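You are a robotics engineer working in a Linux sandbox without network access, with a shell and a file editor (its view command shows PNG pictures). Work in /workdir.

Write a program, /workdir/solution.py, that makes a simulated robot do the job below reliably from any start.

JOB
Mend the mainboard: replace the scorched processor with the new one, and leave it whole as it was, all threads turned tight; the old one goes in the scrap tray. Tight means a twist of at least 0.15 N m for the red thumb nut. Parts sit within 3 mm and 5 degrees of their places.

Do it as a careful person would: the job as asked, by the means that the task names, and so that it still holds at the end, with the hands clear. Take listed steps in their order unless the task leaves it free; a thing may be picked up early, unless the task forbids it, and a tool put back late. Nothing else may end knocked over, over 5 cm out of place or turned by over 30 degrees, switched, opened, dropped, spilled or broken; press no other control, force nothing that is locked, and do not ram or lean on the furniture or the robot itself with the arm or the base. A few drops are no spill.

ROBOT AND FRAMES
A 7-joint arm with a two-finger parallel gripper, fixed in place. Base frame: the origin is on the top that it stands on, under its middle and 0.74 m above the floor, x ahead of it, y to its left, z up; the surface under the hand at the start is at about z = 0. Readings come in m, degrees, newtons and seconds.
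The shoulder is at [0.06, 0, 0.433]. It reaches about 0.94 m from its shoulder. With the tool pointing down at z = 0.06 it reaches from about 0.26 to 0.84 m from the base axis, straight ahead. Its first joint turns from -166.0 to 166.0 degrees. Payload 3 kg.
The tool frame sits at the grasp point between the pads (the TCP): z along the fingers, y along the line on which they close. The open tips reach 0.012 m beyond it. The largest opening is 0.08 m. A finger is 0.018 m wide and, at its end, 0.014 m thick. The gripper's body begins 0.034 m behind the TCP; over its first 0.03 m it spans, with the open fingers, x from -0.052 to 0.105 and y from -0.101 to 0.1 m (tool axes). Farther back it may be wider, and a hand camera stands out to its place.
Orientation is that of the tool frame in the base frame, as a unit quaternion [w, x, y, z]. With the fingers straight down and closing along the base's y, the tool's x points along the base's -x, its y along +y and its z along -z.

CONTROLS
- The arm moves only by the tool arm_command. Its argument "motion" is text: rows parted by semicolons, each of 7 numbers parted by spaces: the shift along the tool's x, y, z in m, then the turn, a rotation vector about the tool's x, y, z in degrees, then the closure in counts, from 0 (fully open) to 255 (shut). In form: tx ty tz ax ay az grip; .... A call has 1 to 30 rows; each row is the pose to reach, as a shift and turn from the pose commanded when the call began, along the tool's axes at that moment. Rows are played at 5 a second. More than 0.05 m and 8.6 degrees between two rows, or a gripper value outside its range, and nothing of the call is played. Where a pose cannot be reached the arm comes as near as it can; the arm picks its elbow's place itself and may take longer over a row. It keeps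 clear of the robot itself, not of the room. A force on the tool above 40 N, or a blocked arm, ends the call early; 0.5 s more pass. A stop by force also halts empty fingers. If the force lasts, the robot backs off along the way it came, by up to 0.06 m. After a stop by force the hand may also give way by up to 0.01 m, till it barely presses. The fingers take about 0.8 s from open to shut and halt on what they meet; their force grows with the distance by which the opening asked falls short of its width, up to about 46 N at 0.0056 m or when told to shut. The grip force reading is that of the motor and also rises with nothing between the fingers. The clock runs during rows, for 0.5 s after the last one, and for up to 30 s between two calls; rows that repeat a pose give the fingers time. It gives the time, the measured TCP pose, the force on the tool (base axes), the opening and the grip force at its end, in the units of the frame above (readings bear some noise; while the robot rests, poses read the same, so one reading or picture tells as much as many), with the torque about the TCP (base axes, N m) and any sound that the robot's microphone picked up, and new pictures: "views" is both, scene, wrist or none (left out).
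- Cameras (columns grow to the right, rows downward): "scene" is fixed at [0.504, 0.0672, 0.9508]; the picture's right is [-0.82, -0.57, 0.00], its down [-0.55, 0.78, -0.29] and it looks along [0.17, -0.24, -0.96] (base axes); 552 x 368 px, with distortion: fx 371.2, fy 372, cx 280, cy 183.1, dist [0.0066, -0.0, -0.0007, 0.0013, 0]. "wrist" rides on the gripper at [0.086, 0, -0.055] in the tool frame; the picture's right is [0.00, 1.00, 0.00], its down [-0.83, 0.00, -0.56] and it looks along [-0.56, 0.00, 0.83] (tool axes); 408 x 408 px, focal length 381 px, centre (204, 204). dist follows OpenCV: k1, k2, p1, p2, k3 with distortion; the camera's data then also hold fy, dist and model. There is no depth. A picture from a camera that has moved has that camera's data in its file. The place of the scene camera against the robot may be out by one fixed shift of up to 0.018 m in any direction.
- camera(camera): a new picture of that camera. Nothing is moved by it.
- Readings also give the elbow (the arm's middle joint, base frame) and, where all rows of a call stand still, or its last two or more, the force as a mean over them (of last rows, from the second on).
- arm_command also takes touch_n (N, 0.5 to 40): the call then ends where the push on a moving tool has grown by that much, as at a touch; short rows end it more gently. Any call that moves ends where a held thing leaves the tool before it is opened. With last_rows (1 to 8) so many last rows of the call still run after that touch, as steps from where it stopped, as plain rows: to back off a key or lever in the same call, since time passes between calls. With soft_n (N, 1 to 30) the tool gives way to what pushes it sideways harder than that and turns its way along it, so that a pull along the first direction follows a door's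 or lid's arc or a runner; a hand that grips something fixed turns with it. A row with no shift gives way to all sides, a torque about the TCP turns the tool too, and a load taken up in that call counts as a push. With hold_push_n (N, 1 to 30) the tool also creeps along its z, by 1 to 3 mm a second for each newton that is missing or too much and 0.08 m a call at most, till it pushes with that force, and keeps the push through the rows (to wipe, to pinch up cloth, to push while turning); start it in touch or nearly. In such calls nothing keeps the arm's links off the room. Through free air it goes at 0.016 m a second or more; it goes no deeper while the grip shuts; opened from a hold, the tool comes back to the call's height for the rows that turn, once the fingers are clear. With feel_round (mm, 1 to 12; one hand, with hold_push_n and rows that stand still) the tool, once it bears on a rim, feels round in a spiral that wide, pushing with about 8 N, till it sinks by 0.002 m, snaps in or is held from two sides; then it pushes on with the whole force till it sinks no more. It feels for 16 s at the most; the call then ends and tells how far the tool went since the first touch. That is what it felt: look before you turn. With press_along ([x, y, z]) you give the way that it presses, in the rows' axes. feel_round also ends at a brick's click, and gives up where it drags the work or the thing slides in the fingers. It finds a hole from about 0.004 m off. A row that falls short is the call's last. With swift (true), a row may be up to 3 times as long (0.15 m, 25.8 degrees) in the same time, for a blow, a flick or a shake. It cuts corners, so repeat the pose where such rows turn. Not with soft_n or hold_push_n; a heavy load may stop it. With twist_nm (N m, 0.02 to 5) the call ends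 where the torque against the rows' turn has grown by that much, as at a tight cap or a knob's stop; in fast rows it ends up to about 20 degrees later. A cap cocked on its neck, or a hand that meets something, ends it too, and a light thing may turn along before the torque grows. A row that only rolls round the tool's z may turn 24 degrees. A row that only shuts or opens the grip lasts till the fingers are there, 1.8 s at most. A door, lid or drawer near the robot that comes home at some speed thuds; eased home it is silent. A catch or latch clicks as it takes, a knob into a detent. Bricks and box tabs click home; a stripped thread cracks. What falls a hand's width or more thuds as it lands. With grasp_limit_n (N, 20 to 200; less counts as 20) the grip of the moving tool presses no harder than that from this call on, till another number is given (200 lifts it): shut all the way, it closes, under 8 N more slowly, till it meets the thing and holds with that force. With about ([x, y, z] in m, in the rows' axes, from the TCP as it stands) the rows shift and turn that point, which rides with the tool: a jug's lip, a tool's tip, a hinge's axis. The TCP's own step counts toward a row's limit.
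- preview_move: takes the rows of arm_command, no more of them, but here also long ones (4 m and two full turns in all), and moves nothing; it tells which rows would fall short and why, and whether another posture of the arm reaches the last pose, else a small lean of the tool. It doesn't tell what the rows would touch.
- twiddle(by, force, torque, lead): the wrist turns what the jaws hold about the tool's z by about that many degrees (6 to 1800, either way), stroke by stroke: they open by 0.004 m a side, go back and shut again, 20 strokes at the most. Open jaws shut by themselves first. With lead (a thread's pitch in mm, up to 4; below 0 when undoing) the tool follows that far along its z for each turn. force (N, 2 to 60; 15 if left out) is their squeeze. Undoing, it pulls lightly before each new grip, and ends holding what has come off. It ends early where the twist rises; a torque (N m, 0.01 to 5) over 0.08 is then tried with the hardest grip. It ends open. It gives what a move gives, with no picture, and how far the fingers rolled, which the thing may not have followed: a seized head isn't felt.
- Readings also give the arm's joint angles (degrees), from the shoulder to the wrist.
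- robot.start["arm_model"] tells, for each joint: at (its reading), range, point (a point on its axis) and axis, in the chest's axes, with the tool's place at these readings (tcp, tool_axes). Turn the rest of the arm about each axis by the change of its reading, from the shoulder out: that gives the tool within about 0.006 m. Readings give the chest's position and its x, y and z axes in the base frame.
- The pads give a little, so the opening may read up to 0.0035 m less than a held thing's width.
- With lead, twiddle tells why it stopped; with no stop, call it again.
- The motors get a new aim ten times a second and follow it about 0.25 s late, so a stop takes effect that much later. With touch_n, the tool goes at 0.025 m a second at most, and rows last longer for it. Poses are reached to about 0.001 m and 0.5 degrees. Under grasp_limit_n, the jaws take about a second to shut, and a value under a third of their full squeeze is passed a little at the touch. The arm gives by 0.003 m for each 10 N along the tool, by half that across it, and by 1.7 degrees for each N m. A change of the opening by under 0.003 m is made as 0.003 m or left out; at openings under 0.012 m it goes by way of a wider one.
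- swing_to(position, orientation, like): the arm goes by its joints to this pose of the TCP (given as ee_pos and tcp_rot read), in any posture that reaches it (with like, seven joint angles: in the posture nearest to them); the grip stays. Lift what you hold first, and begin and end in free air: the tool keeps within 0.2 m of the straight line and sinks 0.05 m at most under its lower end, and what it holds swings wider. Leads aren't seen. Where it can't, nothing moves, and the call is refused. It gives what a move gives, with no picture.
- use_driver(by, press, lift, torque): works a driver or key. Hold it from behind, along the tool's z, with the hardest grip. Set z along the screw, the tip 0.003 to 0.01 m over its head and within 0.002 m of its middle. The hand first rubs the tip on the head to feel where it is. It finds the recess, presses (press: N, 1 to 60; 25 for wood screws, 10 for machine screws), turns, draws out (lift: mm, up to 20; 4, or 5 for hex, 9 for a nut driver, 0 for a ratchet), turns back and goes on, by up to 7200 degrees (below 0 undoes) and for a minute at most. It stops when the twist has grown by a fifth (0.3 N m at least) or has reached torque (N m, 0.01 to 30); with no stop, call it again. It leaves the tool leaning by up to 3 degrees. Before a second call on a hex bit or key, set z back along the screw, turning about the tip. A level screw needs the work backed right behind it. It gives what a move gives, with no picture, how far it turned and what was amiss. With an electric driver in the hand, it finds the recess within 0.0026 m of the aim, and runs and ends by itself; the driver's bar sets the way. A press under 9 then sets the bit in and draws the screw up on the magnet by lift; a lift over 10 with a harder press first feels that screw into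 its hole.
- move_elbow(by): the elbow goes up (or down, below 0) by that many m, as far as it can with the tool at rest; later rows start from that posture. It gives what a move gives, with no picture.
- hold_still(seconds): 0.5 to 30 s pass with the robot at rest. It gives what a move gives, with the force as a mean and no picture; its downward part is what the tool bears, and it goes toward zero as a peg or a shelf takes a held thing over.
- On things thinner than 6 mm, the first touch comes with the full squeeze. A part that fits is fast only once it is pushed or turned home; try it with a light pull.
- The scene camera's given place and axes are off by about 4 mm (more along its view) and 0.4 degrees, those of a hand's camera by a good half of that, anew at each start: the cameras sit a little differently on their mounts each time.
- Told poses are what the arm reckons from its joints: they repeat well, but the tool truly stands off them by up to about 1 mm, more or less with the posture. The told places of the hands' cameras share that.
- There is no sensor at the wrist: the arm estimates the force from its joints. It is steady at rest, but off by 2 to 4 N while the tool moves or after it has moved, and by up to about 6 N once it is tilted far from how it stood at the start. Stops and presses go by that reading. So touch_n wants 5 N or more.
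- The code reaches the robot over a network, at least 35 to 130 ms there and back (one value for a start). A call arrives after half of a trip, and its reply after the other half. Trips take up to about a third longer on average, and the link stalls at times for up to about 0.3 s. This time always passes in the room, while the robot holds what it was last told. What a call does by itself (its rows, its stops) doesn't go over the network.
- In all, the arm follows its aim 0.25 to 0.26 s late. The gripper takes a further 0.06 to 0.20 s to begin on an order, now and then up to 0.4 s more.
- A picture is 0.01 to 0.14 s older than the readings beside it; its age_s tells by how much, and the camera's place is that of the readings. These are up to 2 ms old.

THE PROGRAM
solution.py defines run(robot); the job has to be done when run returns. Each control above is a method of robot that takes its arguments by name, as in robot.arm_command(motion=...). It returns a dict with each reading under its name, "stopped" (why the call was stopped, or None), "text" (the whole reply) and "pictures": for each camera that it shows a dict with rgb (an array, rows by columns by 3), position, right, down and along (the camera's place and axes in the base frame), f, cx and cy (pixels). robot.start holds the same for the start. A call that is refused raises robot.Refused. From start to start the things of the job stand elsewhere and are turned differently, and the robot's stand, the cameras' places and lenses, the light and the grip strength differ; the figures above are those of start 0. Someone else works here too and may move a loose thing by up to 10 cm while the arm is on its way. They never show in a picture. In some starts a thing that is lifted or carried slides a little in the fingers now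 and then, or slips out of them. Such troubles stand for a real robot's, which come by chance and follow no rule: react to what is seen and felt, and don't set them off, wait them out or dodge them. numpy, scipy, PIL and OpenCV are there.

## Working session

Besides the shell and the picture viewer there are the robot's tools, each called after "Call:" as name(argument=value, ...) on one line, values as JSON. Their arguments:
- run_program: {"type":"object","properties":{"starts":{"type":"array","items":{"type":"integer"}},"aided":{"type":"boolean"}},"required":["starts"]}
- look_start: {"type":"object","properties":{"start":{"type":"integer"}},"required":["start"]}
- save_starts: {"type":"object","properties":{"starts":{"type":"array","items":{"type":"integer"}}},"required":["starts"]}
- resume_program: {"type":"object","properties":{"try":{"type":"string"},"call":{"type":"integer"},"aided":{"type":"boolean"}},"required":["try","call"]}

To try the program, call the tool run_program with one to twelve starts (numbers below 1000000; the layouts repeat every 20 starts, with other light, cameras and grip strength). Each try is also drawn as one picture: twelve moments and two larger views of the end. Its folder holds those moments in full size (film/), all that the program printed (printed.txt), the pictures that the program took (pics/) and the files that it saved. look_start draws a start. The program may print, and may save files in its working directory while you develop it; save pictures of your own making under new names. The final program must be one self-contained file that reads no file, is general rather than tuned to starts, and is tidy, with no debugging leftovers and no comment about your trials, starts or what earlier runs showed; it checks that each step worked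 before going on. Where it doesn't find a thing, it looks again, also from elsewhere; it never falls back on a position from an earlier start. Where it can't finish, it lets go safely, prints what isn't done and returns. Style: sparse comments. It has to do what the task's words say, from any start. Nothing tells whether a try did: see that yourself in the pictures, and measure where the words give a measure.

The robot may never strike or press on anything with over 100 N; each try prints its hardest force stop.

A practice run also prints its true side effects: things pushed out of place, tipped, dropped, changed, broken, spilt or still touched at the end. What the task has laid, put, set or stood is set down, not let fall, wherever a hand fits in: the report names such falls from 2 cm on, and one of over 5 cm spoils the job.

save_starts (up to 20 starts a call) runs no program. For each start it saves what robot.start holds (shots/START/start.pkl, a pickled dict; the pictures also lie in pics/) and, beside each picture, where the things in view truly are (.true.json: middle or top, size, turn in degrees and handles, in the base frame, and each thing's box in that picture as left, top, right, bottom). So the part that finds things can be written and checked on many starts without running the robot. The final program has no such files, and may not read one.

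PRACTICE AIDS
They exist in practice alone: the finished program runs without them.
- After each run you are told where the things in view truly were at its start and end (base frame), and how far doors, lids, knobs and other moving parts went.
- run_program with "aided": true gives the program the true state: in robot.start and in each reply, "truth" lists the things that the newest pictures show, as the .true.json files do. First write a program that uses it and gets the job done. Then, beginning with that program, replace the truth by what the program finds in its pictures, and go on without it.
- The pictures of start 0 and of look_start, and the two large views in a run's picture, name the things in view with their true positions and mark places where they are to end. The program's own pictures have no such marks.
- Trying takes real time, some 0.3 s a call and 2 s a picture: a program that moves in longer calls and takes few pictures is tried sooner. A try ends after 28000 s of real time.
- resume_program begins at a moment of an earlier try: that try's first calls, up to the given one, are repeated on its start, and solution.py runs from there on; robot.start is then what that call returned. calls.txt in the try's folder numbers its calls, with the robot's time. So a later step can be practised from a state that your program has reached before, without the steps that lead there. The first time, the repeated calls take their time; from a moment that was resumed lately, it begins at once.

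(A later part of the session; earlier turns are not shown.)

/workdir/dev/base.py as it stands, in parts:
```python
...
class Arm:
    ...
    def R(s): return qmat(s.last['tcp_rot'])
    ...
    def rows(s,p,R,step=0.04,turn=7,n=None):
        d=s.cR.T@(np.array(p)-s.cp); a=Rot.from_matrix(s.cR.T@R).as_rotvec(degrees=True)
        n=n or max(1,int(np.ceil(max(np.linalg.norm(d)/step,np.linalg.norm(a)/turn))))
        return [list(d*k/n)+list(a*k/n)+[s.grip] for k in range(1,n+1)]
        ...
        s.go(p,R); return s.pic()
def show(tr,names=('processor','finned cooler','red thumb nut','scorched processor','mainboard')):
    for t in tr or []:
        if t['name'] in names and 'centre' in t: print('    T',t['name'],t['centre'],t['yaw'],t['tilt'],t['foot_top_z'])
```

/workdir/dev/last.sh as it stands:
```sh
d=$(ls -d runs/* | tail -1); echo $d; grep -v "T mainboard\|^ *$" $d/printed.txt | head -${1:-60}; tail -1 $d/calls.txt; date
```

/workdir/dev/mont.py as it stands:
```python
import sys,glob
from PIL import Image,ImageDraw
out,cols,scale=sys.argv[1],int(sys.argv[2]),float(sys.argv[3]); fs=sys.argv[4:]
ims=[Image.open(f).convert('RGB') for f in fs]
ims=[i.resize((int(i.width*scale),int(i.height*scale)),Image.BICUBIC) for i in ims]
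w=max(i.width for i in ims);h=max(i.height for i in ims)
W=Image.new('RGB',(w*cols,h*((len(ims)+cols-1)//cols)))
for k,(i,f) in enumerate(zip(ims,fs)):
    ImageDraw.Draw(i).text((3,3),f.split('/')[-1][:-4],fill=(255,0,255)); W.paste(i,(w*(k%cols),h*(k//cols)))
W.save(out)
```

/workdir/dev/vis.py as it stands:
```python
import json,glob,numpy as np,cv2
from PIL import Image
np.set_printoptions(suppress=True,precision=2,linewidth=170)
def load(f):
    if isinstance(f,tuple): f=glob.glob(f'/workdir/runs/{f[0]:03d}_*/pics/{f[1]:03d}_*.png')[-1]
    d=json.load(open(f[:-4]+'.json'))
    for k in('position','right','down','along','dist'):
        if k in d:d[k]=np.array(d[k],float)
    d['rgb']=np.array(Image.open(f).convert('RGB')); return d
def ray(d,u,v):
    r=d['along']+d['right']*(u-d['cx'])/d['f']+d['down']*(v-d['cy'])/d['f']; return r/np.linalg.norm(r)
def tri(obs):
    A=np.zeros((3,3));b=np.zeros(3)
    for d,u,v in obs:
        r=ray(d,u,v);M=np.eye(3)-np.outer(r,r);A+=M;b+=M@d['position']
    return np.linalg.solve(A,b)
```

```bash
cd /workdir
cat > dev/v_core.py <<'E'
import itertools

import cv2
import numpy as np
from scipy.optimize import least_squares
from scipy.spatial.transform import Rotation

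MM = 1e-3


# ---------------------------------------------------------------- geometry

def rot(axis, degrees):
    return Rotation.from_euler(axis, degrees, degrees=True).as_matrix()


def unit(v):
    v = np.asarray(v, float)
    return v / (np.linalg.norm(v, axis=-1, keepdims=True) + 1e-12)


def wrap(angle, period=360.0):
    return (angle + period / 2) % period - period / 2


class Pose:
    """A rigid frame; all lengths in this program are millimetres."""

    def __init__(self, p=(0, 0, 0), R=None):
        self.p = np.array(p, float)
        self.R = np.eye(3) if R is None else R

    def __matmul__(self, other):
        return Pose(self.p + self.R @ other.p, self.R @ other.R)

    def __call__(self, points):
        return np.asarray(points, float) @ self.R.T + self.p

    def inv(self):
        return Pose(-self.R.T @ self.p, self.R.T)

    def nudged(self, step):
        return self @ Pose(step[:3], Rotation.from_rotvec(step[3:6], degrees=True).as_matrix())

    def step_to(self, other):
        rel = self.inv() @ other
        return np.r_[rel.p, Rotation.from_matrix(rel.R).as_rotvec(degrees=True)]

    def shifted(self, by):
        return Pose(self.p + by, self.R)

    def at_height(self, z):
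        return Pose([self.p[0], self.p[1], z], self.R)

    @property
    def yaw(self):
        return np.degrees(np.arctan2(-self.R[0, 1], self.R[1, 1]))

    @property
    def tilt(self):
        return np.degrees(np.arccos(np.clip(self.R[2, 2], -1, 1)))


def flat(p, yaw=0.0):
    return Pose(p, rot('z', yaw))


def hand(p, yaw=0.0, pitch=0.0):
    """Tool pose, fingers down; a positive pitch lifts the camera's side."""
    return Pose(p, rot('z', yaw) @ rot('y', 180 + pitch))


def box(pose, low, high):
    return pose, np.array(low, float), np.array(high, float)


def hidden(eye, points, boxes):
    """Which points lie behind one of the boxes, seen from the eye."""
    out = np.zeros(len(points), bool)
    for pose, low, high in boxes:
        back = pose.inv()
        origin = back(eye)
        way = back(points) - origin
        way[np.abs(way) < 1e-9] = 1e-9
        a, b = (low - origin) / way, (high - origin) / way
        enter, leave = np.minimum(a, b).max(1), np.maximum(a, b).min(1)
        out |= (enter < leave) & (leave > 0) & (enter < 1 - 1.5 / np.linalg.norm(way, axis=1))
    return out


# ---------------------------------------------------------------- pictures

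LIGHT, BLUE, RED, GREEN, GOLD, BLACK, ANY = range(7)
CHANNELS = np.array([[.33, .34, .33], [-.8, -.2, 1], [1, -.6, -.4], [-.9, 1.5, -.6],
                     [.6, .4, -1], [0, -.3, -.9], [0, 0, 0]], np.float32)


class View:
    def __init__(self, picture, mount=np.zeros(6), tool=None, width=None):
        self.rgb = np.asarray(picture['rgb'], np.float32)
        self.smooth = cv2.GaussianBlur(self.rgb, (0, 0), 0.7)
        u, _, vt = np.linalg.svd(np.array([picture[k] for k in ('right', 'down', 'along')]).T)
        self.told = Pose(np.array(picture['position']) / MM, u @ vt)
        self.focal = np.array([picture['f'], picture.get('fy', picture['f'])])
        self.centre = np.array([picture['cx'], picture['cy']]) - 0.5
        self.dist = picture.get('dist')
        self.tool = tool
        self.fingers = []
        if tool is not None:
            gap = width / 2 - 2
            self.fingers = [box(tool, (-11, gap, -40), (11, gap + 19, 14)),
                            box(tool, (-11, -gap - 19, -40), (11, -gap, 14)),
                            box(tool, (-13, gap, -40), (13, gap + 32, -4)),
                            box(tool, (-13, -gap - 32, -40), (13, -gap, -4))]
        self.remount(mount)

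    def remount(self, mount):
        self.eye = self.told.nudged(mount)

    def project(self, points):
        local = (np.asarray(points, float) - self.eye.p) @ self.eye.R
        xy = local[..., :2] / np.maximum(local[..., 2:], 1.0)
        if self.dist is not None:
            k1, k2, p1, p2, k3 = self.dist
            x, y = xy[..., 0], xy[..., 1]
            r2 = np.minimum(x * x + y * y, 1.5)
            gain = 1 + r2 * (k1 + r2 * (k2 + r2 * k3))
            xy = np.stack([x * gain + 2 * p1 * x * y + p2 * (r2 + 2 * x * x),
                           y * gain + 2 * p2 * x * y + p1 * (r2 + 2 * y * y)], -1)
        return xy * self.focal + self.centre

    def sees(self, points, boxes=(), margin=4):
        uv = self.project(points)
        inside = ((uv > margin) & (uv < np.array(self.rgb.shape[1::-1]) - 1 - margin)).all(-1)
        return inside & ~hidden(self.eye.p, points, list(boxes) + self.fingers)

    def sample(self, uv):
        uv = np.clip(uv, -1e4, 1e4).astype(np.float32)
        return cv2.remap(self.smooth, uv[..., 0], uv[..., 1], cv2.INTER_CUBIC,
                         borderMode=cv2.BORDER_REPLICATE)


# ---------------------------------------------------------------- edge models

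def line(a, b, inward, channel, count=None, spacing=2.0):
    """Edge samples as rows: point, tangent, way to the channel's high side, channel."""
    a, b = np.array(a, float), np.array(b, float)
    count = count or max(2, int(np.linalg.norm(b - a) / spacing) - 1)
    along = np.linspace(0, 1, count + 2)[1:-1, None]
    return np.hstack([a + along * (b - a),
                      np.tile(np.r_[unit(b - a), unit(inward), channel], (count, 1))])


def outline(corners, z, channel, spacing=2.0, sign=1):
    corners = np.array([(x, y, z) for x, y in corners], float)
    return np.vstack([line(a, b, sign * (corners.mean(0) - (a + b) / 2), channel, spacing=spacing)
                      for a, b in zip(corners, np.roll(corners, -1, 0))])


def rectangle(x0, x1, y0, y1, z, channel, spacing=2.0, sign=1):
    return outline([(x0, y0), (x1, y0), (x1, y1), (x0, y1)], z, channel, spacing, sign)


def arc(centre, radius, angles, channel):
    out = np.stack([np.cos(angles), np.sin(angles), 0 * angles], 1)
    return np.hstack([np.array(centre) + radius * out, np.cross([0, 0, 1], out), -out,
                      np.full((len(angles), 1), channel)])


def circle(centre, radius, channel, count=12):
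    return arc(centre, radius, np.linspace(0, 2 * np.pi, count, endpoint=False), channel)


class Model:
    def __init__(self, edges, solids):
        self.table = np.vstack(edges) if edges else None
        self.solids = solids

    def edges(self, eye):
        return self.table[~hidden(eye, self.table[:, :3], self.boxes(Pose()))]

    def boxes(self, pose, grow=0.0):
        return [box(pose, np.subtract(low, grow), np.add(high, grow)) for low, high in self.solids]


# ---------------------------------------------------------------- fitting

class Fit:
    """A model's edges paired with those of one picture."""

    def __init__(self, view, model, pose, reach, boxes):
        self.view, self.pose = view, pose
        edges = model.edges(pose.inv()(view.eye.p))
        edges = edges[view.sees(pose(edges[:, :3]), boxes)]
        self.expected = len(edges)
        self.points, self.normal, self.found = np.zeros((0, 3)), np.zeros((0, 2)), np.zeros((0, 2))
        if len(edges):
            self.pair(edges, reach)

    def pair(self, edges, reach):
        view, points, channel = self.view, edges[:, :3], edges[:, 9].astype(int)
        uv = view.project(self.pose(points))
        tangent = unit(view.project(self.pose(points + 0.1 * edges[:, 3:6])) - uv)
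        normal = tangent[:, ::-1] * [1, -1]
        inward = view.project(self.pose(points + 0.1 * edges[:, 6:9])) - uv
        normal *= np.sign((normal * inward).sum(1))[:, None]
        offsets = np.arange(-reach - 1, reach + 1.01, 0.5)
        across = uv[:, None] + offsets[:, None] * normal[:, None]
        colour = sum(view.sample(across + k * tangent[:, None]) for k in (-1.2, 0, 1.2)) / 3
        slope = colour[:, 2:] - colour[:, :-2]
        rise = np.where((channel == ANY)[:, None], np.linalg.norm(slope, axis=2) / 1.7,
                        (slope * CHANNELS[channel][:, None]).sum(2))
        before, here, after = rise[:, :-2], rise[:, 1:-1], rise[:, 2:]
        offsets = offsets[2:-2]
        peak = (here >= before) & (here > after) & (here > 2.5)
        merit = peak * np.sqrt(np.abs(here)) * np.exp(-0.7 * (offsets / reach) ** 2)
        best = merit.argmax(1)
        keep = np.flatnonzero(merit.max(1) > 0)
        at = keep, best[keep]
        bend = before[at] - 2 * here[at] + after[at]
        shift = offsets[at[1]] + 0.25 * (before[at] - after[at]) / bend
        self.points, self.normal = points[keep], normal[keep]
        self.found = uv[keep] + shift[:, None] * normal[keep]
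        self.rows = edges[keep]

    def misses(self, pose=None):
        pose = self.pose if pose is None else pose
        return ((self.view.project(pose(self.points)) - self.found) * self.normal).sum(1)

    @property
    def hits(self):
        return int((np.abs(self.misses()) < 1.2).sum())

    @property
    def score(self):
        return self.hits / (self.expected + 5)


def descend(residuals, x, rounds=3):
    """Gauss-Newton; residuals(x) gives the values and their weights."""
    for _ in range(rounds):
        values, weights = residuals(x)
        slopes = np.stack([(residuals(x + 0.01 * e)[0] - values) / 0.01 for e in np.eye(len(x))], 1)
        x = x - np.linalg.lstsq(slopes * weights[:, None], values * weights, rcond=None)[0]
    return x


def track(view, model, guess, freedom, boxes=(), reaches=(12, 8, 5, 3, 2), start=None):
    """Pull a model onto the picture; freedom is the spread allowed about the guess."""
    freedom = np.maximum(np.array(freedom, float), 1e-3)
    step = np.zeros(6) if start is None else guess.step_to(start)
    for reach in reaches:
        fit = Fit(view, model, guess.nudged(step), reach, boxes)

        def residuals(x):
            miss = fit.misses(guess.nudged(x))
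            weight = 1 / (1 + (miss / (0.4 * reach)) ** 2)
            return np.r_[miss, x], np.r_[weight / (0.4 * reach), 1 / freedom]

        step = descend(residuals, step)
    return Fit(view, model, guess.nudged(step), 2, boxes)
E
cat > dev/data.py <<'E'
import json,glob,re,numpy as np,cv2
from PIL import Image
from vis import load
def toolpose(S,d):
    """tool pose from camera pose with the mount of the run's first picture (nominal if unknown)"""
    cam=S.View(d).told
    nom=S.Pose([85.7,0,-54.5],np.array([[0,-.8265,-.5628],[1,0,0],[0,-.5628,.8265]]))
    return cam@nom.inv()
def runviews(S,run):
    log=json.load(open(f'/workdir/runs/{run}/log.json'))
    fs=sorted(glob.glob(f'/workdir/runs/{run}/pics/*wrist.png'))[1:]
    out=[]
    for f,l in zip(fs,log):
        q=l['q']; tool=S.Pose(np.array(l['p'])*1e3,S.Rotation.from_quat([q[1],q[2],q[3],q[0]]).as_matrix())
        v=S.View(load(f),tool=tool,width=l['w']*1e3); v.truth=l['truth']; v.name=f; out.append(v)
    return out
def fview(S,f,w):
    d=load(f); v=S.View(d,tool=toolpose(S,d),width=w); v.name=str(f); return v
def draw(fits,scale=2,crop=None):
    v=fits[0].view
    im=cv2.resize(v.rgb.astype(np.uint8),None,fx=scale,fy=scale,interpolation=cv2.INTER_CUBIC)
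    for f in fits:
        uv=(v.project(f.pose(f.points))+.5)*scale-.5; m=np.abs(f.misses())
        for p,e in zip(uv,m):
            cv2.circle(im,(int(p[0]*16),int(p[1]*16)),20,(0,255,0) if e<0.6 else (255,255,0) if e<1.2 else (255,0,255),-1,cv2.LINE_AA,4)
    cv2.putText(im,' '.join(f'{f.score:.2f}' for f in fits),(5,20),0,.7,(255,0,255),2)
    return im
def sheet(ims,cols,out='/workdir/pics/m.png'):
    h=max(i.shape[0] for i in ims);w=max(i.shape[1] for i in ims)
    W=np.zeros((h*((len(ims)+cols-1)//cols),w*cols,3),np.uint8)
    for k,i in enumerate(ims): W[h*(k//cols):h*(k//cols)+i.shape[0],w*(k%cols):w*(k%cols)+i.shape[1]]=i
    Image.fromarray(W).save(out)
E
cat > dev/fitboard.py <<'E'
import v_core as S,pickle
from v_core import *
from data import *
D=dict(px=70,py0=-62,py1=78,pz=12,t0=38,t1=40,t2=21.5,t3=19.5,cx0=48,cx1=60,cy0=34,cy1=46,cz=14,capy=-35.3,capr=3.2,capz=21,caps=10,capx=0,
 a0=-44,a1=-28,b0=-15,b1=7,c0=15,c1=29,d0=35,d1=49,iy0=-61,iy1=-45,iz=23,rx=50,ry0=56,ry1=63,rz=18,ry2=65,ry3=72)
_line=S.line; CNT=[]; state={'i':0}
def line(a,b,inw,ch,count=None,spacing=2.0):
    i=state['i'];state['i']+=1
    if i<len(CNT): return _line(a,b,inw,ch,CNT[i])
    r=_line(a,b,inw,ch,count,spacing);CNT.append(len(r));return r
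S.line=line
def board(d):
    state['i']=0
    class A: pass
    g=A(); g.__dict__=d
    e=[rectangle(-g.px,g.px,g.py0,g.py1,g.pz,BLUE,4),outline([(g.t0,g.t1),(g.t0,g.t2),(g.t3,g.t1)],g.pz,LIGHT,1.5),
       rectangle(g.cx0,g.cx1,g.cy0,g.cy1,g.cz,BLACK,1.5),rectangle(-g.cx1,-g.cx0,g.cy0,g.cy1,g.cz,BLACK,1.5),
       rectangle(g.cx0,g.cx1,g.cy0,g.cy1,g.pz,BLACK,1.5),rectangle(-g.cx1,-g.cx0,g.cy0,g.cy1,g.pz,BLACK,1.5),
       rectangle(-g.rx,g.rx,g.ry0,g.ry1,g.rz,BLACK,3),rectangle(-g.rx,g.rx,g.ry0,g.ry1,g.pz,BLACK,3)]
    side=[0,0,1,1,-1,-1,1,-1]
    e+=[circle((g.capx+k*g.caps,g.capy,g.capz),g.capr,LIGHT,10) for k in range(-3,4)]
    io=[(g.a0,g.a1),(g.b0,g.b1),(g.c0,g.c1),(g.d0,g.d1)]
    e+=[rectangle(a,b,g.iy0,g.iy1,g.iz,LIGHT,2.5) for a,b in io]
    side+=[0]*11
    e=[np.c_[x,np.full(len(x),s)] for x,s in zip(e,side)]
    m=Model(e,[((a,g.iy0,12),(b,g.iy1,g.iz)) for a,b in io]+[((-50,65,12),(50,72,18)),((-24,-24,12),(24,24,27)),((46,-4,12),(54,4,41)),((-54,-4,12),(-46,4,41))])
    m.table=np.c_[m.table,np.arange(len(m.table))]
    return m
def edges(self,eye):
    t=self.table; far=np.sign(((eye-t[:,:3])*t[:,6:9]).sum(1))
    return t[~hidden(eye,t[:,:3],self.boxes(Pose()))&(far*t[:,10]>=0)]
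Model.edges=edges
def occ(p,cooler=True,nuts=True):
    b=[]
    if cooler: b+=[box(p,(-28,-28,26),(28,28,55)),box(p,(-62,-10,26),(62,10,33))]
    if nuts: b+=[box(p,(s*50-12,-12,30),(s*50+12,12,72)) for s in(-1,1)]
    return b
if __name__=='__main__':
    G=[]
    for s in (10,19,4,17,7,8):
        V=runviews(S,f'009_start{s}')
        c=[t for t in V[1].truth if t['name']=='finned cooler'][0]['centre']
        p=flat([c[0]*1e3,c[1]*1e3,0])
        G.append([(v,p,occ(p)) for v in V[1:8]])
    p=flat([530,-252.6,0])
    G.append([(fview(S,(7,i),80),p,[]) for i in(89,91,93,95)]+[(fview(S,(8,i),46),p,[]) for i in(92,109,111,113,116,138)])
    items=[x for g in G for x in g]
    keys=[k for k in D if k not in('px','pz','capx')]
    poses=[x[1] for x in items]
    for it in range(4):
        M=board(D)
        fits=[track(v,M,p,[5,5,3,1,1,2],b,start=q) for (v,p,b),q in zip(items,poses)]
        print('score',np.round([f.score for f in fits],2),'rms',np.sqrt(np.mean(np.concatenate([np.clip(f.misses(),-1,1) for f in fits])**2)))
        # schur: dims + focal + k1
        H=np.eye(len(keys)+1)*0.3; g=np.zeros(len(keys)+1)
        tabs=[board({**D,k:D[k]+0.01}).table for k in keys]
        for f in fits:
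            r=f.misses(); w=1/(1+(r/0.6)**2); idx=f.rows[:,11].astype(int)
            Jp=np.stack([(f.misses(f.pose.nudged(e*0.01))-r)/0.01 for e in np.eye(6)],1)*w[:,None]
            Jd=np.stack([(((f.view.project(f.pose(t[idx,:3]))-f.found)*f.normal).sum(1)-r)/0.01 for t in tabs]+[((f.found-203.5)*f.normal).sum(1)*0.01],1)*w[:,None]
            Pj=np.eye(len(r))-Jp@np.linalg.pinv(Jp); H+=Jd.T@Pj@Jd; g+=Jd.T@Pj@(r*w)
        c=np.zeros(len(keys)+1); c[keys.index('py0')]=c[keys.index('py1')]=1; H+=1e4*np.outer(c,c)
        print('focal %',-np.linalg.solve(H,g)[-1]); H[-1,-1]+=1e9
        dx=-np.linalg.solve(H,g)
        for k,x in zip(keys,dx): D[k]+=x
        poses=[f.pose for f in fits]
    print({k:round(float(v),2) for k,v in D.items()})
    for f,(v,p,b) in list(zip(fits,items))[:14]: print(p.step_to(f.pose))
    sheet([draw([fits[i]],1.5) for i in (0,10,15,26,34,43)],3)
E
cd dev; python3 fitboard.py
```

```text
score [0.73 0.78 0.71 0.86 0.67 0.62 0.71 0.74 0.79 0.72 0.8  0.67 0.66 0.72 0.71 0.87 0.72 0.82 0.78 0.62 0.7  0.72 0.8  0.72 0.85 0.68 0.58 0.68 0.74 0.76 0.74 0.79 0.72
 0.64 0.67 0.72 0.81 0.72 0.79 0.67 0.67 0.73 0.69 0.84 0.59 0.55 0.73 0.72 0.62 0.75 0.94 0.63] rms 0.5930001043823009
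focal % -0.40954477030278197
score [0.84 0.9  0.84 0.87 0.8  0.82 0.86 0.88 0.9  0.89 0.86 0.85 0.87 0.85 0.89 0.91 0.89 0.87 0.89 0.86 0.83 0.84 0.87 0.85 0.88 0.81 0.78 0.86 0.89 0.92 0.89 0.89 0.87
 0.88 0.87 0.89 0.9  0.89 0.88 0.86 0.87 0.86 0.84 0.85 0.77 0.73 0.9  0.81 0.8  0.82 0.98 0.79] rms 0.4460826633838683
focal % -0.14739250467833018
score [0.89 0.9  0.89 0.89 0.85 0.87 0.86 0.88 0.89 0.88 0.88 0.86 0.87 0.85 0.89 0.91 0.89 0.87 0.89 0.86 0.83 0.89 0.87 0.88 0.89 0.84 0.84 0.86 0.89 0.92 0.89 0.89 0.89
 0.88 0.88 0.89 0.9  0.89 0.89 0.88 0.87 0.86 0.9  0.9  0.77 0.8  0.9  0.85 0.87 0.88 0.97 0.91] rms 0.34310058080949063
focal % -0.0276490798004185
score [0.89 0.9  0.89 0.89 0.82 0.86 0.86 0.88 0.89 0.88 0.88 0.84 0.88 0.85 0.89 0.91 0.89 0.87 0.88 0.86 0.83 0.89 0.87 0.88 0.89 0.85 0.84 0.86 0.89 0.92 0.89 0.89 0.9
 0.88 0.88 0.89 0.9  0.89 0.89 0.89 0.87 0.85 0.9  0.9  0.77 0.82 0.92 0.86 0.88 0.88 0.97 0.91] rms 0.33497773450141854
focal % -0.03209779282730549
{'px': 70.0, 'py0': -61.94, 'py1': 77.94, 'pz': 12.0, 't0': 37.43, 't1': 40.02, 't2': 21.75, 't3': 19.22, 'cx0': 48.1, 'cx1': 60.14, 'cy0': 34.26, 'cy1': 46.24, 'cz': 13.62, 'capy': -34.94, 'capr': 3.08, 'capz': 20.12, 'caps': 10.03, 'capx': 0.0, 'a0': -44.09, 'a1': -28.16, 'b0': -14.97, 'b1': 7.0, 'c0': 15.11, 'c1': 29.1, 'd0': 35.19, 'd1': 49.13, 'iy0': -60.7, 'iy1': -44.99, 'iz': 23.92, 'rx': 49.84, 'ry0': 57.05, 'ry1': 63.87, 'rz': 18.52, 'ry2': 65.0, 'ry3': 72.0}
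[ 0.   -1.    0.58  0.07  0.12  0.11]
[-0.61  0.53  0.42  0.37 -0.03  0.24]
[ 0.04 -0.89  0.76  0.04  0.08  0.11]
[ 1.66 -0.15  0.73  0.28 -0.15  0.07]
[ 1.59  1.2   0.71  0.13 -0.1   0.01]
[-0.11 -0.74  0.85  0.14 -0.08  0.11]
[-0.04 -1.34  1.31  0.06  0.25  0.12]
[ 4.09  0.53  1.03 -0.21  0.05  0.25]
[ 1.15 -2.99  1.2   0.24  0.18  0.28]
[ 4.11  0.27  1.1  -0.24  0.07  0.23]
[ 0.81  3.75  1.07  0.18 -0.4   0.19]
[-2.16  2.32  0.98  0.16 -0.21  0.16]
[ 4.38  0.68  1.6  -0.17 -0.17  0.27]
[ 4.02  0.31  1.41 -0.2   0.1   0.25]
```

View /workdir/pics/m.png

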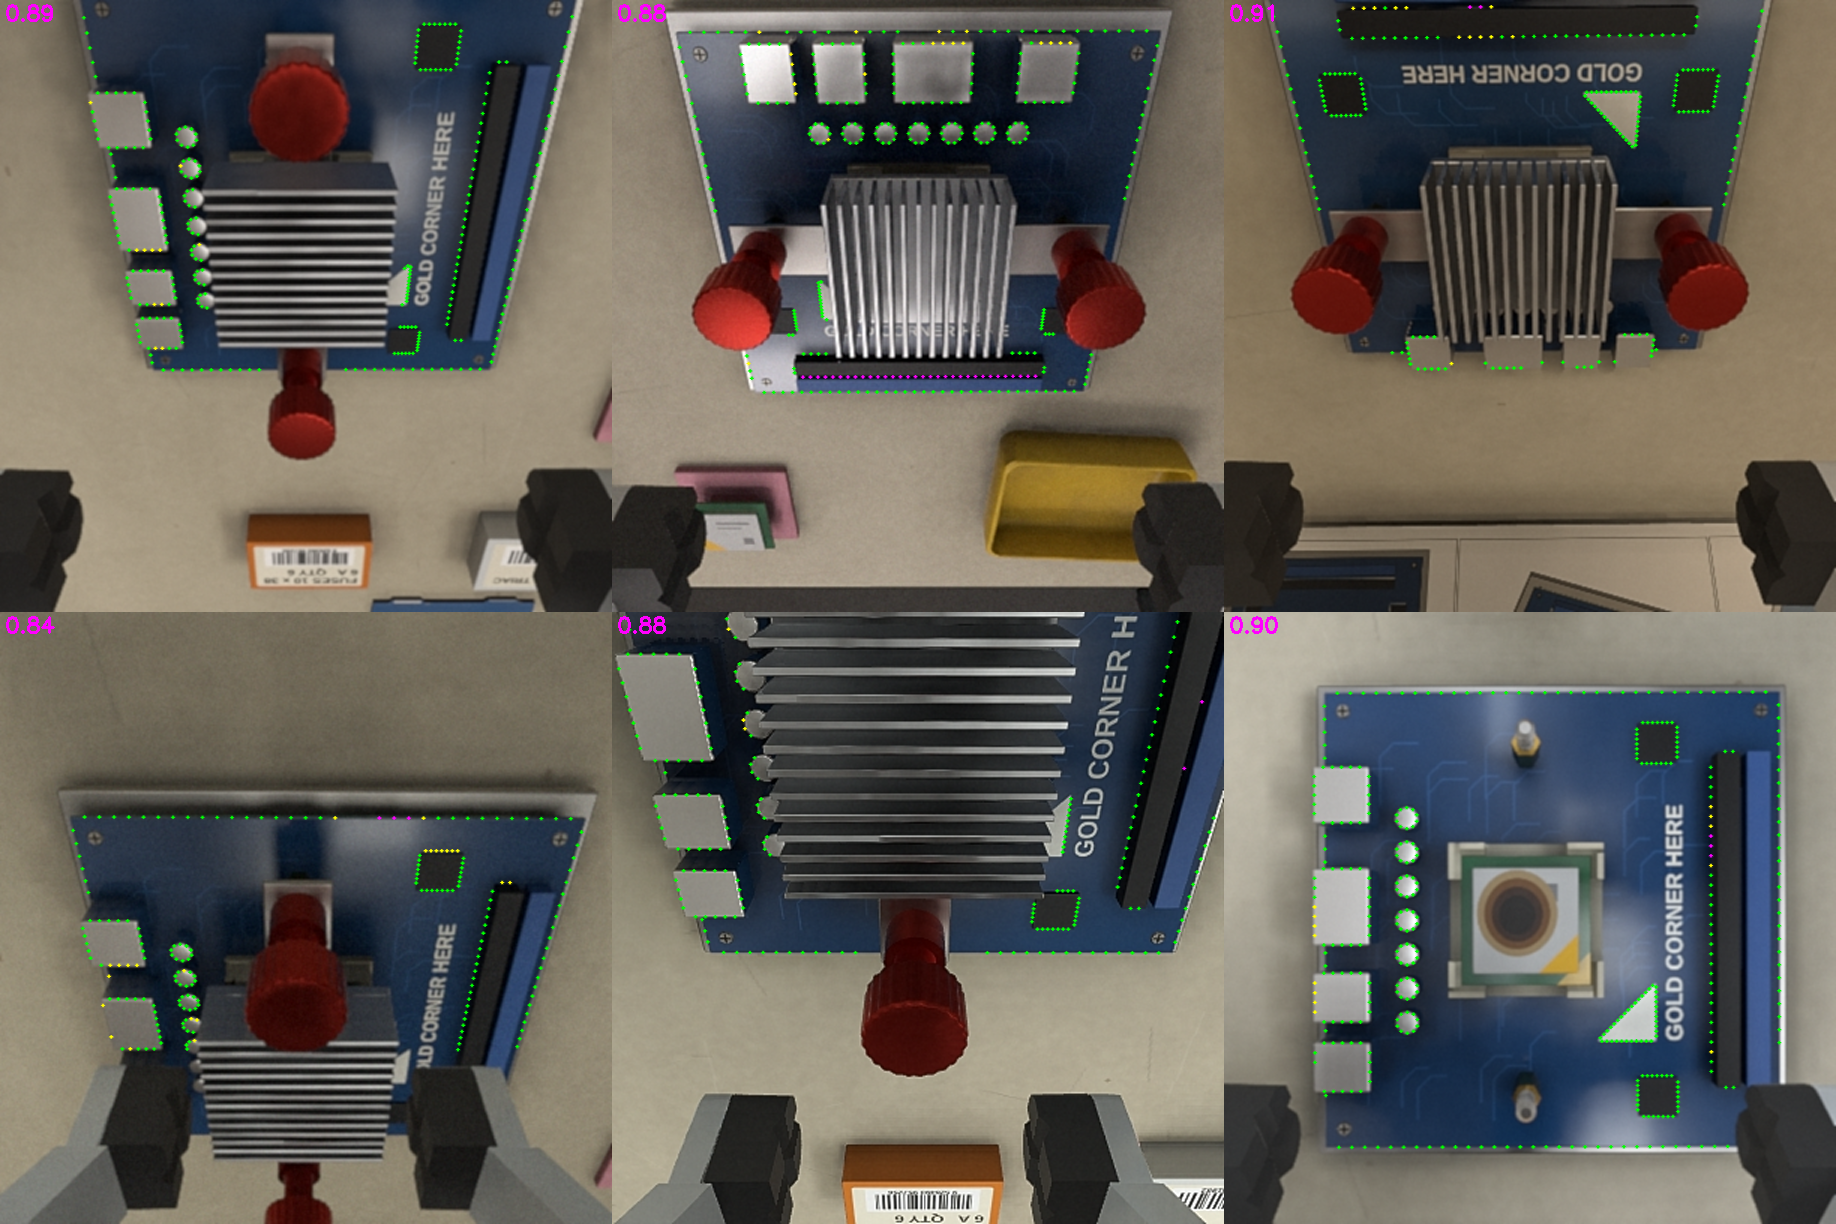

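```bash
cd /workdir; cat > dev/crop.py <<'E'
from data import *
def crop(f,x0,y0,x1,y1,s,g=0.7):
    im=load(f)['rgb'][y0:y1,x0:x1]; im=(255*(im/255.)**g).astype(np.uint8)
    return cv2.resize(im,None,fx=s,fy=s,interpolation=cv2.INTER_CUBIC)
if __name__=='__main__':
    f7=sorted(glob.glob('/workdir/runs/009_start7/pics/*wrist.png'))
    sheet([crop((3,11),260,150,400,290,4),crop((4,33),110,240,280,408,3.3),crop(f7[-3],120,160,290,330,3.3),crop((8,109),120,110,270,260,3.7),crop((8,98),80,180,308,408,2.45),crop((8,107),150,300,290,408,4)],3)
E
cd dev; python3 crop.py
```

```text
(no output)
```

View /workdir/pics/m.png

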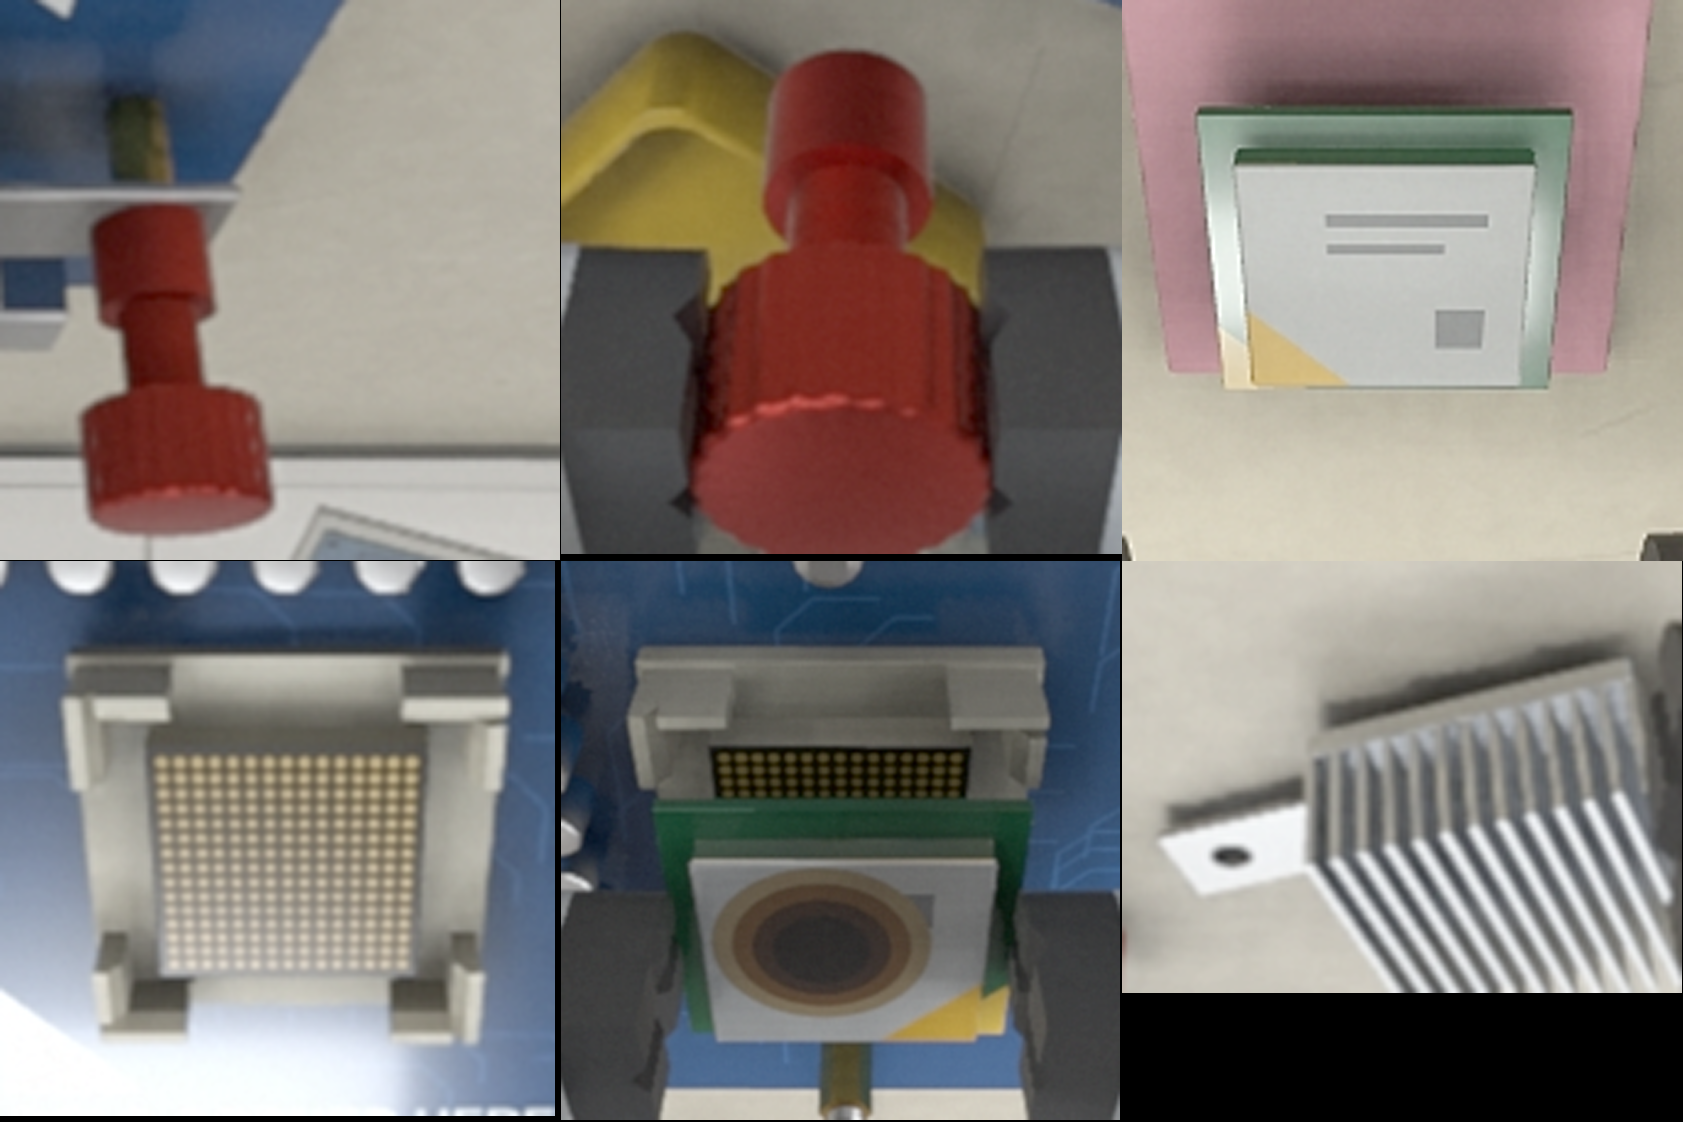

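```bash
cd /workdir/dev; python3 - <<'E'
s=open('v_core.py').read()
s=s.replace('''def line(a, b, inward, channel, count=None, spacing=2.0):
    """Edge samples as rows: point, tangent, way to the channel's high side, channel."""''','''def line(a, b, inward, channel, count=None, spacing=2.0):
    """Edge samples as rows: point, tangent, way to the channel's high side, channel, facing."""''')
s=s.replace("unit(inward), channel], (count, 1))])","unit(inward), channel, 0], (count, 1))])")
s=s.replace("np.full((len(angles), 1), channel)])","np.tile([channel, 0], (len(angles), 1))])")
s=s.replace('''class Model:''','''def facing(edges, side):
    """Keep edges to the near (-1) or far (1) side of their block."""
    return np.c_[edges[:, :10], np.full(len(edges), side)]


def block(x0, x1, y0, y1, z0, z1, channel, spacing=2.0):
    return np.vstack([facing(rectangle(x0, x1, y0, y1, z0, channel, spacing), -1),
                      facing(rectangle(x0, x1, y0, y1, z1, channel, spacing), 1)])


class Model:''')
s=s.replace('''        return self.table[~hidden(eye, self.table[:, :3], self.boxes(Pose()))]
''','''        points = self.table[:, :3]
        side = ((eye - points) * self.table[:, 6:9]).sum(1)
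        return self.table[(side * self.table[:, 10] >= 0) & ~hidden(eye, points, self.boxes(Pose()))]
''')
s=s.replace('''

# ---------------------------------------------------------------- fitting''','''

class Turned(Model):
    """A red stack of cylinders (radius, from z, to z), known by its silhouette."""

    def __init__(self, steps):
        super().__init__([], [((-r, -r, z0), (r, r, z1)) for r, z0, z1 in steps])
        self.steps = steps

    def outlines(self, eye):
        rows, bearing = [], np.arctan2(eye[1], eye[0])
        for r, z0, z1 in self.steps:
            rows += [circle((0, 0, z), r, RED, 40) for z in (z0, z1)]
            spread = np.arccos(min(1, r / max(np.hypot(*eye[:2]), 1e-6)))
            for angle in (bearing - spread, bearing + spread):
                x, y = r * np.cos(angle), r * np.sin(angle)
                rows.append(line((x, y, z0), (x, y, z1), (-x, -y, 0), RED, 10))
        return np.vstack(rows)

    def edges(self, eye):
        rows = self.outlines(eye)
        way = rows[:, :3] - eye + 1e-9
        nearest = -(way[:, :2] @ eye[:2]) / (way[:, :2] ** 2).sum(1)
        clear = np.ones(len(rows), bool)
        for r, z0, z1 in self.steps:
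            a, b = (z0 + 0.03 - eye[2]) / way[:, 2], (z1 - 0.03 - eye[2]) / way[:, 2]
            along = np.clip(nearest, np.minimum(a, b), np.maximum(a, b))
            clear &= np.linalg.norm(eye[:2] + along[:, None] * way[:, :2], axis=1) > r - 0.03
        rows[:, 6:9] = np.c_[-rows[:, :2], np.zeros(len(rows))]
        return rows[clear]


# ---------------------------------------------------------------- fitting''')
# inward of a rim points to the middle of its cylinder
s=s.replace('''            rows += [circle((0, 0, z), r, RED, 40) for z in (z0, z1)]
''','''            for z in (z0, z1):
                rim = circle((0, 0, z), r, RED, 40)
                rim[:, 6:9] = unit([0, 0, (z0 + z1) / 2] - rim[:, :3])
                rows.append(rim)
''').replace("        rows[:, 6:9] = np.c_[-rows[:, :2], np.zeros(len(rows))]\n","")
s+='''

def solve_mount(fits):
    """The wrist camera's true seat on the hand, from one board seen from several sides."""
    start = flat(np.mean([fit.pose.p for fit in fits], 0) * [1, 1, 0], fits[0].pose.yaw)
    weights = [0.8 / (1 + (fit.misses() / 0.8) ** 2) for fit in fits]
    spread = np.r_[3, 3, 3, 0.4, 0.4, 0.4, 50, 50, 0.7, 0.05, 0.05, 50,
                   [0.3, 0.3, 0.3, 0.06, 0.06, 0.06] * len(fits)]

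    def residuals(x):
        misses = []
        for fit, wobble in zip(fits, x[12:].reshape(-1, 6)):
            fit.view.remount(x[:6])
            misses.append(fit.misses(start.nudged(x[6:12] + wobble)))
        return np.concatenate(misses + [x]), np.concatenate(weights + [1 / spread])

    x = descend(residuals, np.zeros(len(spread)))
    return x[:6], start.nudged(x[6:12])
'''
open('v_core.py','w').write(s)
E
cat > v_models.py <<'E'


# ---------------------------------------------------------------- the parts

PORTS = [(-44, -28), (-15, 7), (15, 29), (35, 49)]
BOARD = Model(
    [rectangle(-70, 70, -62, 78, 12, BLUE, 4),
     outline([(37.4, 40), (37.4, 21.75), (19.2, 40)], 12, LIGHT, 1.5),
     block(48, 60, 34.2, 46.2, 12, 13.6, BLACK, 1.5), block(-60, -48, 34.2, 46.2, 12, 13.6, BLACK, 1.5),
     facing(line((-50, 57, 12), (50, 57, 12), (0, 1, 0), BLACK, 24), -1),
     facing(line((-50, 57, 18.5), (50, 57, 18.5), (0, 1, 0), BLACK, 24), 1)]
    + [circle((x, -35, 20.1), 3.07, LIGHT, 10) for x in range(-30, 31, 10)]
    + [rectangle(a, b, -60.8, -45, 24, LIGHT, 2.5) for a, b in PORTS],
    [((a, -60.8, 12), (b, -45, 24)) for a, b in PORTS]
    + [((-50, 57, 12), (50, 72, 18.5)), ((-24, -24, 12), (24, 24, 27)),
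       ((46, -4, 12), (54, 4, 41)), ((-54, -4, 12), (-46, 4, 41))])
E
cat > fitparts.py <<'E'
import os,sys
os.system('cat v_core.py v_models.py > V.py')
import V as S
from V import *
from data import *
_line=S.line; CNT={}; state={'i':0,'n':None}
def line(a,b,inw,ch,count=None,spacing=2.0):
    if state['n'] is None: return _line(a,b,inw,ch,count,spacing)
    i=(state['n'],state['i']);state['i']+=1
    if i in CNT: return _line(a,b,inw,ch,CNT[i])
    r=_line(a,b,inw,ch,count,spacing);CNT[i]=len(r);return r
S.line=line
_o=Turned.outlines
Turned.outlines=lambda s,e:(lambda t:np.c_[t,np.arange(len(t))])(_o(s,e))
def occ(p,cooler=True,nuts=True):
    b=[]
    if cooler: b+=[box(p,(-28,-28,26),(28,28,55)),box(p,(-62,-10,26),(62,10,33))]
    if nuts: b+=[box(p,(s*50-12,-12,30),(s*50+12,12,72)) for s in(-1,1)]
    return b
class A:
    def __init__(s,d): s.__dict__=d
def build(fn,d):
    state.update(i=0,n=fn.__name__); m=fn(A(d)); state['n']=None
    if m.table is not None: m.table=np.c_[m.table,np.arange(len(m.table))]
    return m
def fitdims(fn,D,fixed,items,its=4):
    keys=[k for k in D if k not in fixed]
    for it in range(its):
        M=build(fn,D)
        fits=[track(v,M,p,fr,b) for v,p,fr,b in items]
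        if it<2: fits=[Fit(f.view,M,f.pose,6,x[3]) for f,x in zip(fits,items)]
        H=np.eye(len(keys))*0.3; g=np.zeros(len(keys))
        Ms=[build(fn,{**D,k:D[k]+0.01}) for k in keys]
        for f,(v,p,fr,b) in zip(fits,items):
            r=f.misses(); w=1/(1+(r/(3 if it<2 else 0.7))**2); idx=f.rows[:,11].astype(int); eye=f.pose.inv()(v.eye.p)
            tabs=[m.table if m.table is not None else m.outlines(eye) for m in Ms]
            Jp=np.stack([(f.misses(f.pose.nudged(e*0.01))-r)/0.01 for e in np.eye(6)],1)*w[:,None]
            Jd=np.stack([(((v.project(f.pose(t[idx,:3]))-f.found)*f.normal).sum(1)-r)/0.01 for t in tabs],1)*w[:,None]
            pr=1/np.maximum(fr,1e-3)
            Jp=np.vstack([Jp,np.diag(pr)]);Jd=np.vstack([Jd,np.zeros((6,len(keys)))]);rr=np.r_[r*w,pr*p.step_to(f.pose)]
            Pj=np.eye(len(rr))-Jp@np.linalg.pinv(Jp); H+=Jd.T@Pj@Jd; g+=Jd.T@Pj@rr
        for k,x in zip(keys,-np.linalg.solve(H,g)): D[k]+=x
    print(fn.__name__,'score',np.round(np.percentile([f.score for f in fits],[0,10,50,100]),2),'rms %.2f'%np.sqrt(np.mean(np.concatenate([np.clip(f.misses(),-1,1) for f in fits])**2)))
    print({k:round(float(v),2) for k,v in D.items()})
    st=np.array([x[1].step_to(f.pose) for f,x in zip(fits,items)]); print('pose mean',st.mean(0),'sd',st.std(0))
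    return fits
RUNS={}
for s in (10,19,4,17,7,8):
    V=runviews(S,f'009_start{s}')
    T={t['name']:t for v in V for t in v.truth if 'centre' in t}
    c=T['finned cooler']['centre']; p=flat([c[0]*1e3,c[1]*1e3,0])
    fits=[track(v,BOARD,p,[5,5,3,1,1,2],occ(p)) for v in V[1:5]]
    m,b=solve_mount(fits)
    for v in V: v.remount(m)
    for v in V[1:8]: v.board=track(v,BOARD,p,[5,5,3,1,1,2],occ(p)).pose
    e=np.array([p.step_to(v.board) for v in V[1:8]])
    if __name__=='__main__': print(s,'mount',m,'board',p.step_to(b),'sd',e.std(0))
    RUNS[s]=V,T
p=flat([530,-252.6,0])
E={i:fview(S,(7,i),80) for i in(89,91,93,95,87)}|{i:fview(S,(8,i),46) for i in(92,109,111,113,116,138,107,118,123)}|{i:fview(S,(8,i),37) for i in(96,98,100,103,126,133,135)}|{i:fview(S,(8,i),52) for i in(144,147,149,151)}|{i:fview(S,(8,i),21) for i in(160,166,168)}|{i:fview(S,(6,i),80) for i in(67,69,73)}
m,b=solve_mount([track(E[i],BOARD,p,[5,5,3,1,1,2]) for i in(89,95,109,111,113,116)])
for v in E.values(): v.remount(m)
for i in (89,91,93,95,92,138,109,111,113,116): E[i].board=track(E[i],BOARD,b,[2,2,1,.3,.3,1]).pose
for i in (67,69): E[i].board=track(E[i],BOARD,b,[2,2,1,.3,.3,1],occ(b,1,0)).pose
def nut(g): return Turned([(g.r0,g.z0,g.z1),(g.r1,g.z1,g.z2),(g.r2,g.z2,g.z3)])
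def chip(g):
    return Model([block(-g.s,g.s,-g.s,g.s,g.z0,g.z1,GREEN,1.5),rectangle(-g.l,g.l,-g.l,g.l,g.z2,ANY,1.2),line((g.g,g.l,g.z2),(g.l,g.g,g.z2),(1,1,0),GOLD,14)],[((-g.l,-g.l,1),(g.l,g.l,g.z2))])
def cooler(g):
    e=[]
    for k in range(12):
        x=(k-5.5)*g.pitch
        e+=[line((x-s*g.t,-g.w,g.z),(x-s*g.t,g.w,g.z),(s,0,0),LIGHT,4) for s in(-1,1)]
    for s in(-1,1):
        e+=[line((s*27,t*g.sw,g.sz),(s*g.sl,t*g.sw,g.sz),(0,-t,0),ANY,18) for t in(-1,1)]
        e+=[facing(line((s*g.sl,-g.sw,z),(s*g.sl,g.sw,z),(-s,0,0),ANY,14),f) for z,f in((g.sb,-1),(g.sz,1))]
        e+=[circle((s*g.hx,0,g.hz),g.hr,ANY,20)]
        e+=[line((s*g.bx,t*g.w,g.bz),(s*g.bx,t*g.w,g.z),(0,-t,0),ANY,12) for t in(-1,1)]
        e+=[line((s*g.bx,t*10,g.bz),(s*g.bx,t*g.w,g.bz),(0,0,1),ANY,8) for t in(-1,1)]
    return Model(e,[((-g.bx,-g.w,g.bz),(g.bx,g.w,g.z)),((-g.sl,-g.sw,g.sb),(g.sl,g.sw,g.sz))])
if __name__=='__main__':
    print(m,b.p,b.yaw)
    items=[(v,v.board@Pose([s*50,0,31.7]),np.array([1,1,0,0,0,0]),occ(v.board,1,0)[:1]) for V,T in RUNS.values() for v in V[1:6] for s in(-1,1)]
    f1=fitdims(nut,dict(r0=6.2,r1=4,r2=10.8,z0=0,z1=11,z2=25,z3=38),[],items)
    items=[(E[i],E[i].board@Pose([0,0,21.7]),np.array([1,1,0,0,0,1]),[]) for i in(89,91,93,95,92,138)]
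    for V,T in RUNS.values():
        c=T['processor']['centre']; items+=[(v,flat([c[0]*1e3,c[1]*1e3,15]),np.array([1,1,.3,0,0,1]),[]) for v in V[8:11]]
    f2=fitdims(chip,dict(s=18.8,z0=0,z1=1.6,l=15,z2=5,g=4),[],items)
    items=[(v,v.board@Pose([0,0,26.7]),np.array([1,1,0,0,0,1]),occ(v.board,0,1)) for V,T in RUNS.values() for v in V[1:4]]
    items+=[(E[i],E[i].board@Pose([0,0,26.7]),np.array([1,1,0,0,0,1]),[]) for i in(67,69)]
    items+=[(E[i],b@Pose([0,0,z]),np.array([1,1,.3,0,0,1]),[]) for i,z in((73,26.7),(151,26.7),(149,43),(147,70.3))]*3
    f3=fitdims(cooler,dict(pitch=4.6,t=.7,w=26,z=27,sw=9,sz=5,sb=3,sl=60,hx=50,hz=5,hr=3.3,bx=26,bz=2.5),[],items,6)
    sheet([draw([f],1.5) for f in (f2[4],f2[7],f2[19],f3[-2],f3[18])]+[draw(f1[2:4],1.5)],3)
E
python3 fitparts.py
```

```text
10 mount [0.71 0.01 0.74 0.01 0.1  0.04] board [0.46 0.15 0.03 0.05 0.   0.14] sd [0.1  0.22 0.21 0.17 0.16 0.09]
19 mount [-1.23 -3.31 -0.98 -0.01  0.26  0.21] board [ 0.9   0.31  0.06  0.03 -0.02  0.19] sd [0.14 0.25 0.21 0.18 0.11 0.03]
4 mount [ 1.15  0.79  0.53 -0.15  0.19  0.09] board [ 0.03  0.81 -0.    0.03 -0.01  0.07] sd [0.12 0.07 0.18 0.1  0.07 0.04]
17 mount [ 0.63  2.54 -0.53  0.29  0.15  0.08] board [ 0.57 -0.46 -0.1   0.04 -0.02 -0.36] sd [0.21 0.3  0.28 0.18 0.07 0.05]
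7 mount [ 0.88 -1.16  3.15  0.4   0.1   0.02] board [ 0.54  0.27  0.17  0.06 -0.03  0.08] sd [0.12 0.12 0.12 0.12 0.05 0.07]
8 mount [-0.53 -0.75  0.04 -0.19  0.17  0.14] board [ 0.24 -0.04  0.02  0.04  0.   -0.05] sd [0.17 0.15 0.2  0.14 0.05 0.08]
[ 1.84 -0.79  1.5   0.01  0.12  0.02] [ 529.74 -252.88    0.1 ] 0.014942396297890665
nut score [0.63 0.74 0.87 0.94] rms 0.54
{'r0': 7.01, 'r1': 4.0, 'r2': 10.64, 'z0': -1.86, 'z1': 8.41, 'z2': 23.61, 'z3': 35.73}
pose mean [-0.   0.1  0.  -0.   0.   0. ] sd [0.15 0.19 0.   0.   0.   0.  ]
chip score [0.84 0.85 0.89 0.96] rms 0.33
{'s': 18.76, 'z0': -1.13, 'z1': 0.16, 'l': 15.08, 'z2': 3.33, 'g': 3.65}
pose mean [ 0.43  0.2   0.09  0.   -0.    0.01] sd [0.37 0.42 0.24 0.   0.   0.17]
cooler score [0.41 0.46 0.54 0.72] rms 0.68
{'pitch': 4.61, 't': 0.8, 'w': 25.75, 'z': 27.71, 'sw': 8.94, 'sz': 3.95, 'sb': 5.09, 'sl': 60.3, 'hx': 49.68, 'hz': 4.87, 'hr': 3.21, 'bx': 25.87, 'bz': 4.42}
pose mean [-0.22  0.04  0.05 -0.   -0.   -0.01] sd [0.45 0.56 0.09 0.   0.   0.26]
```

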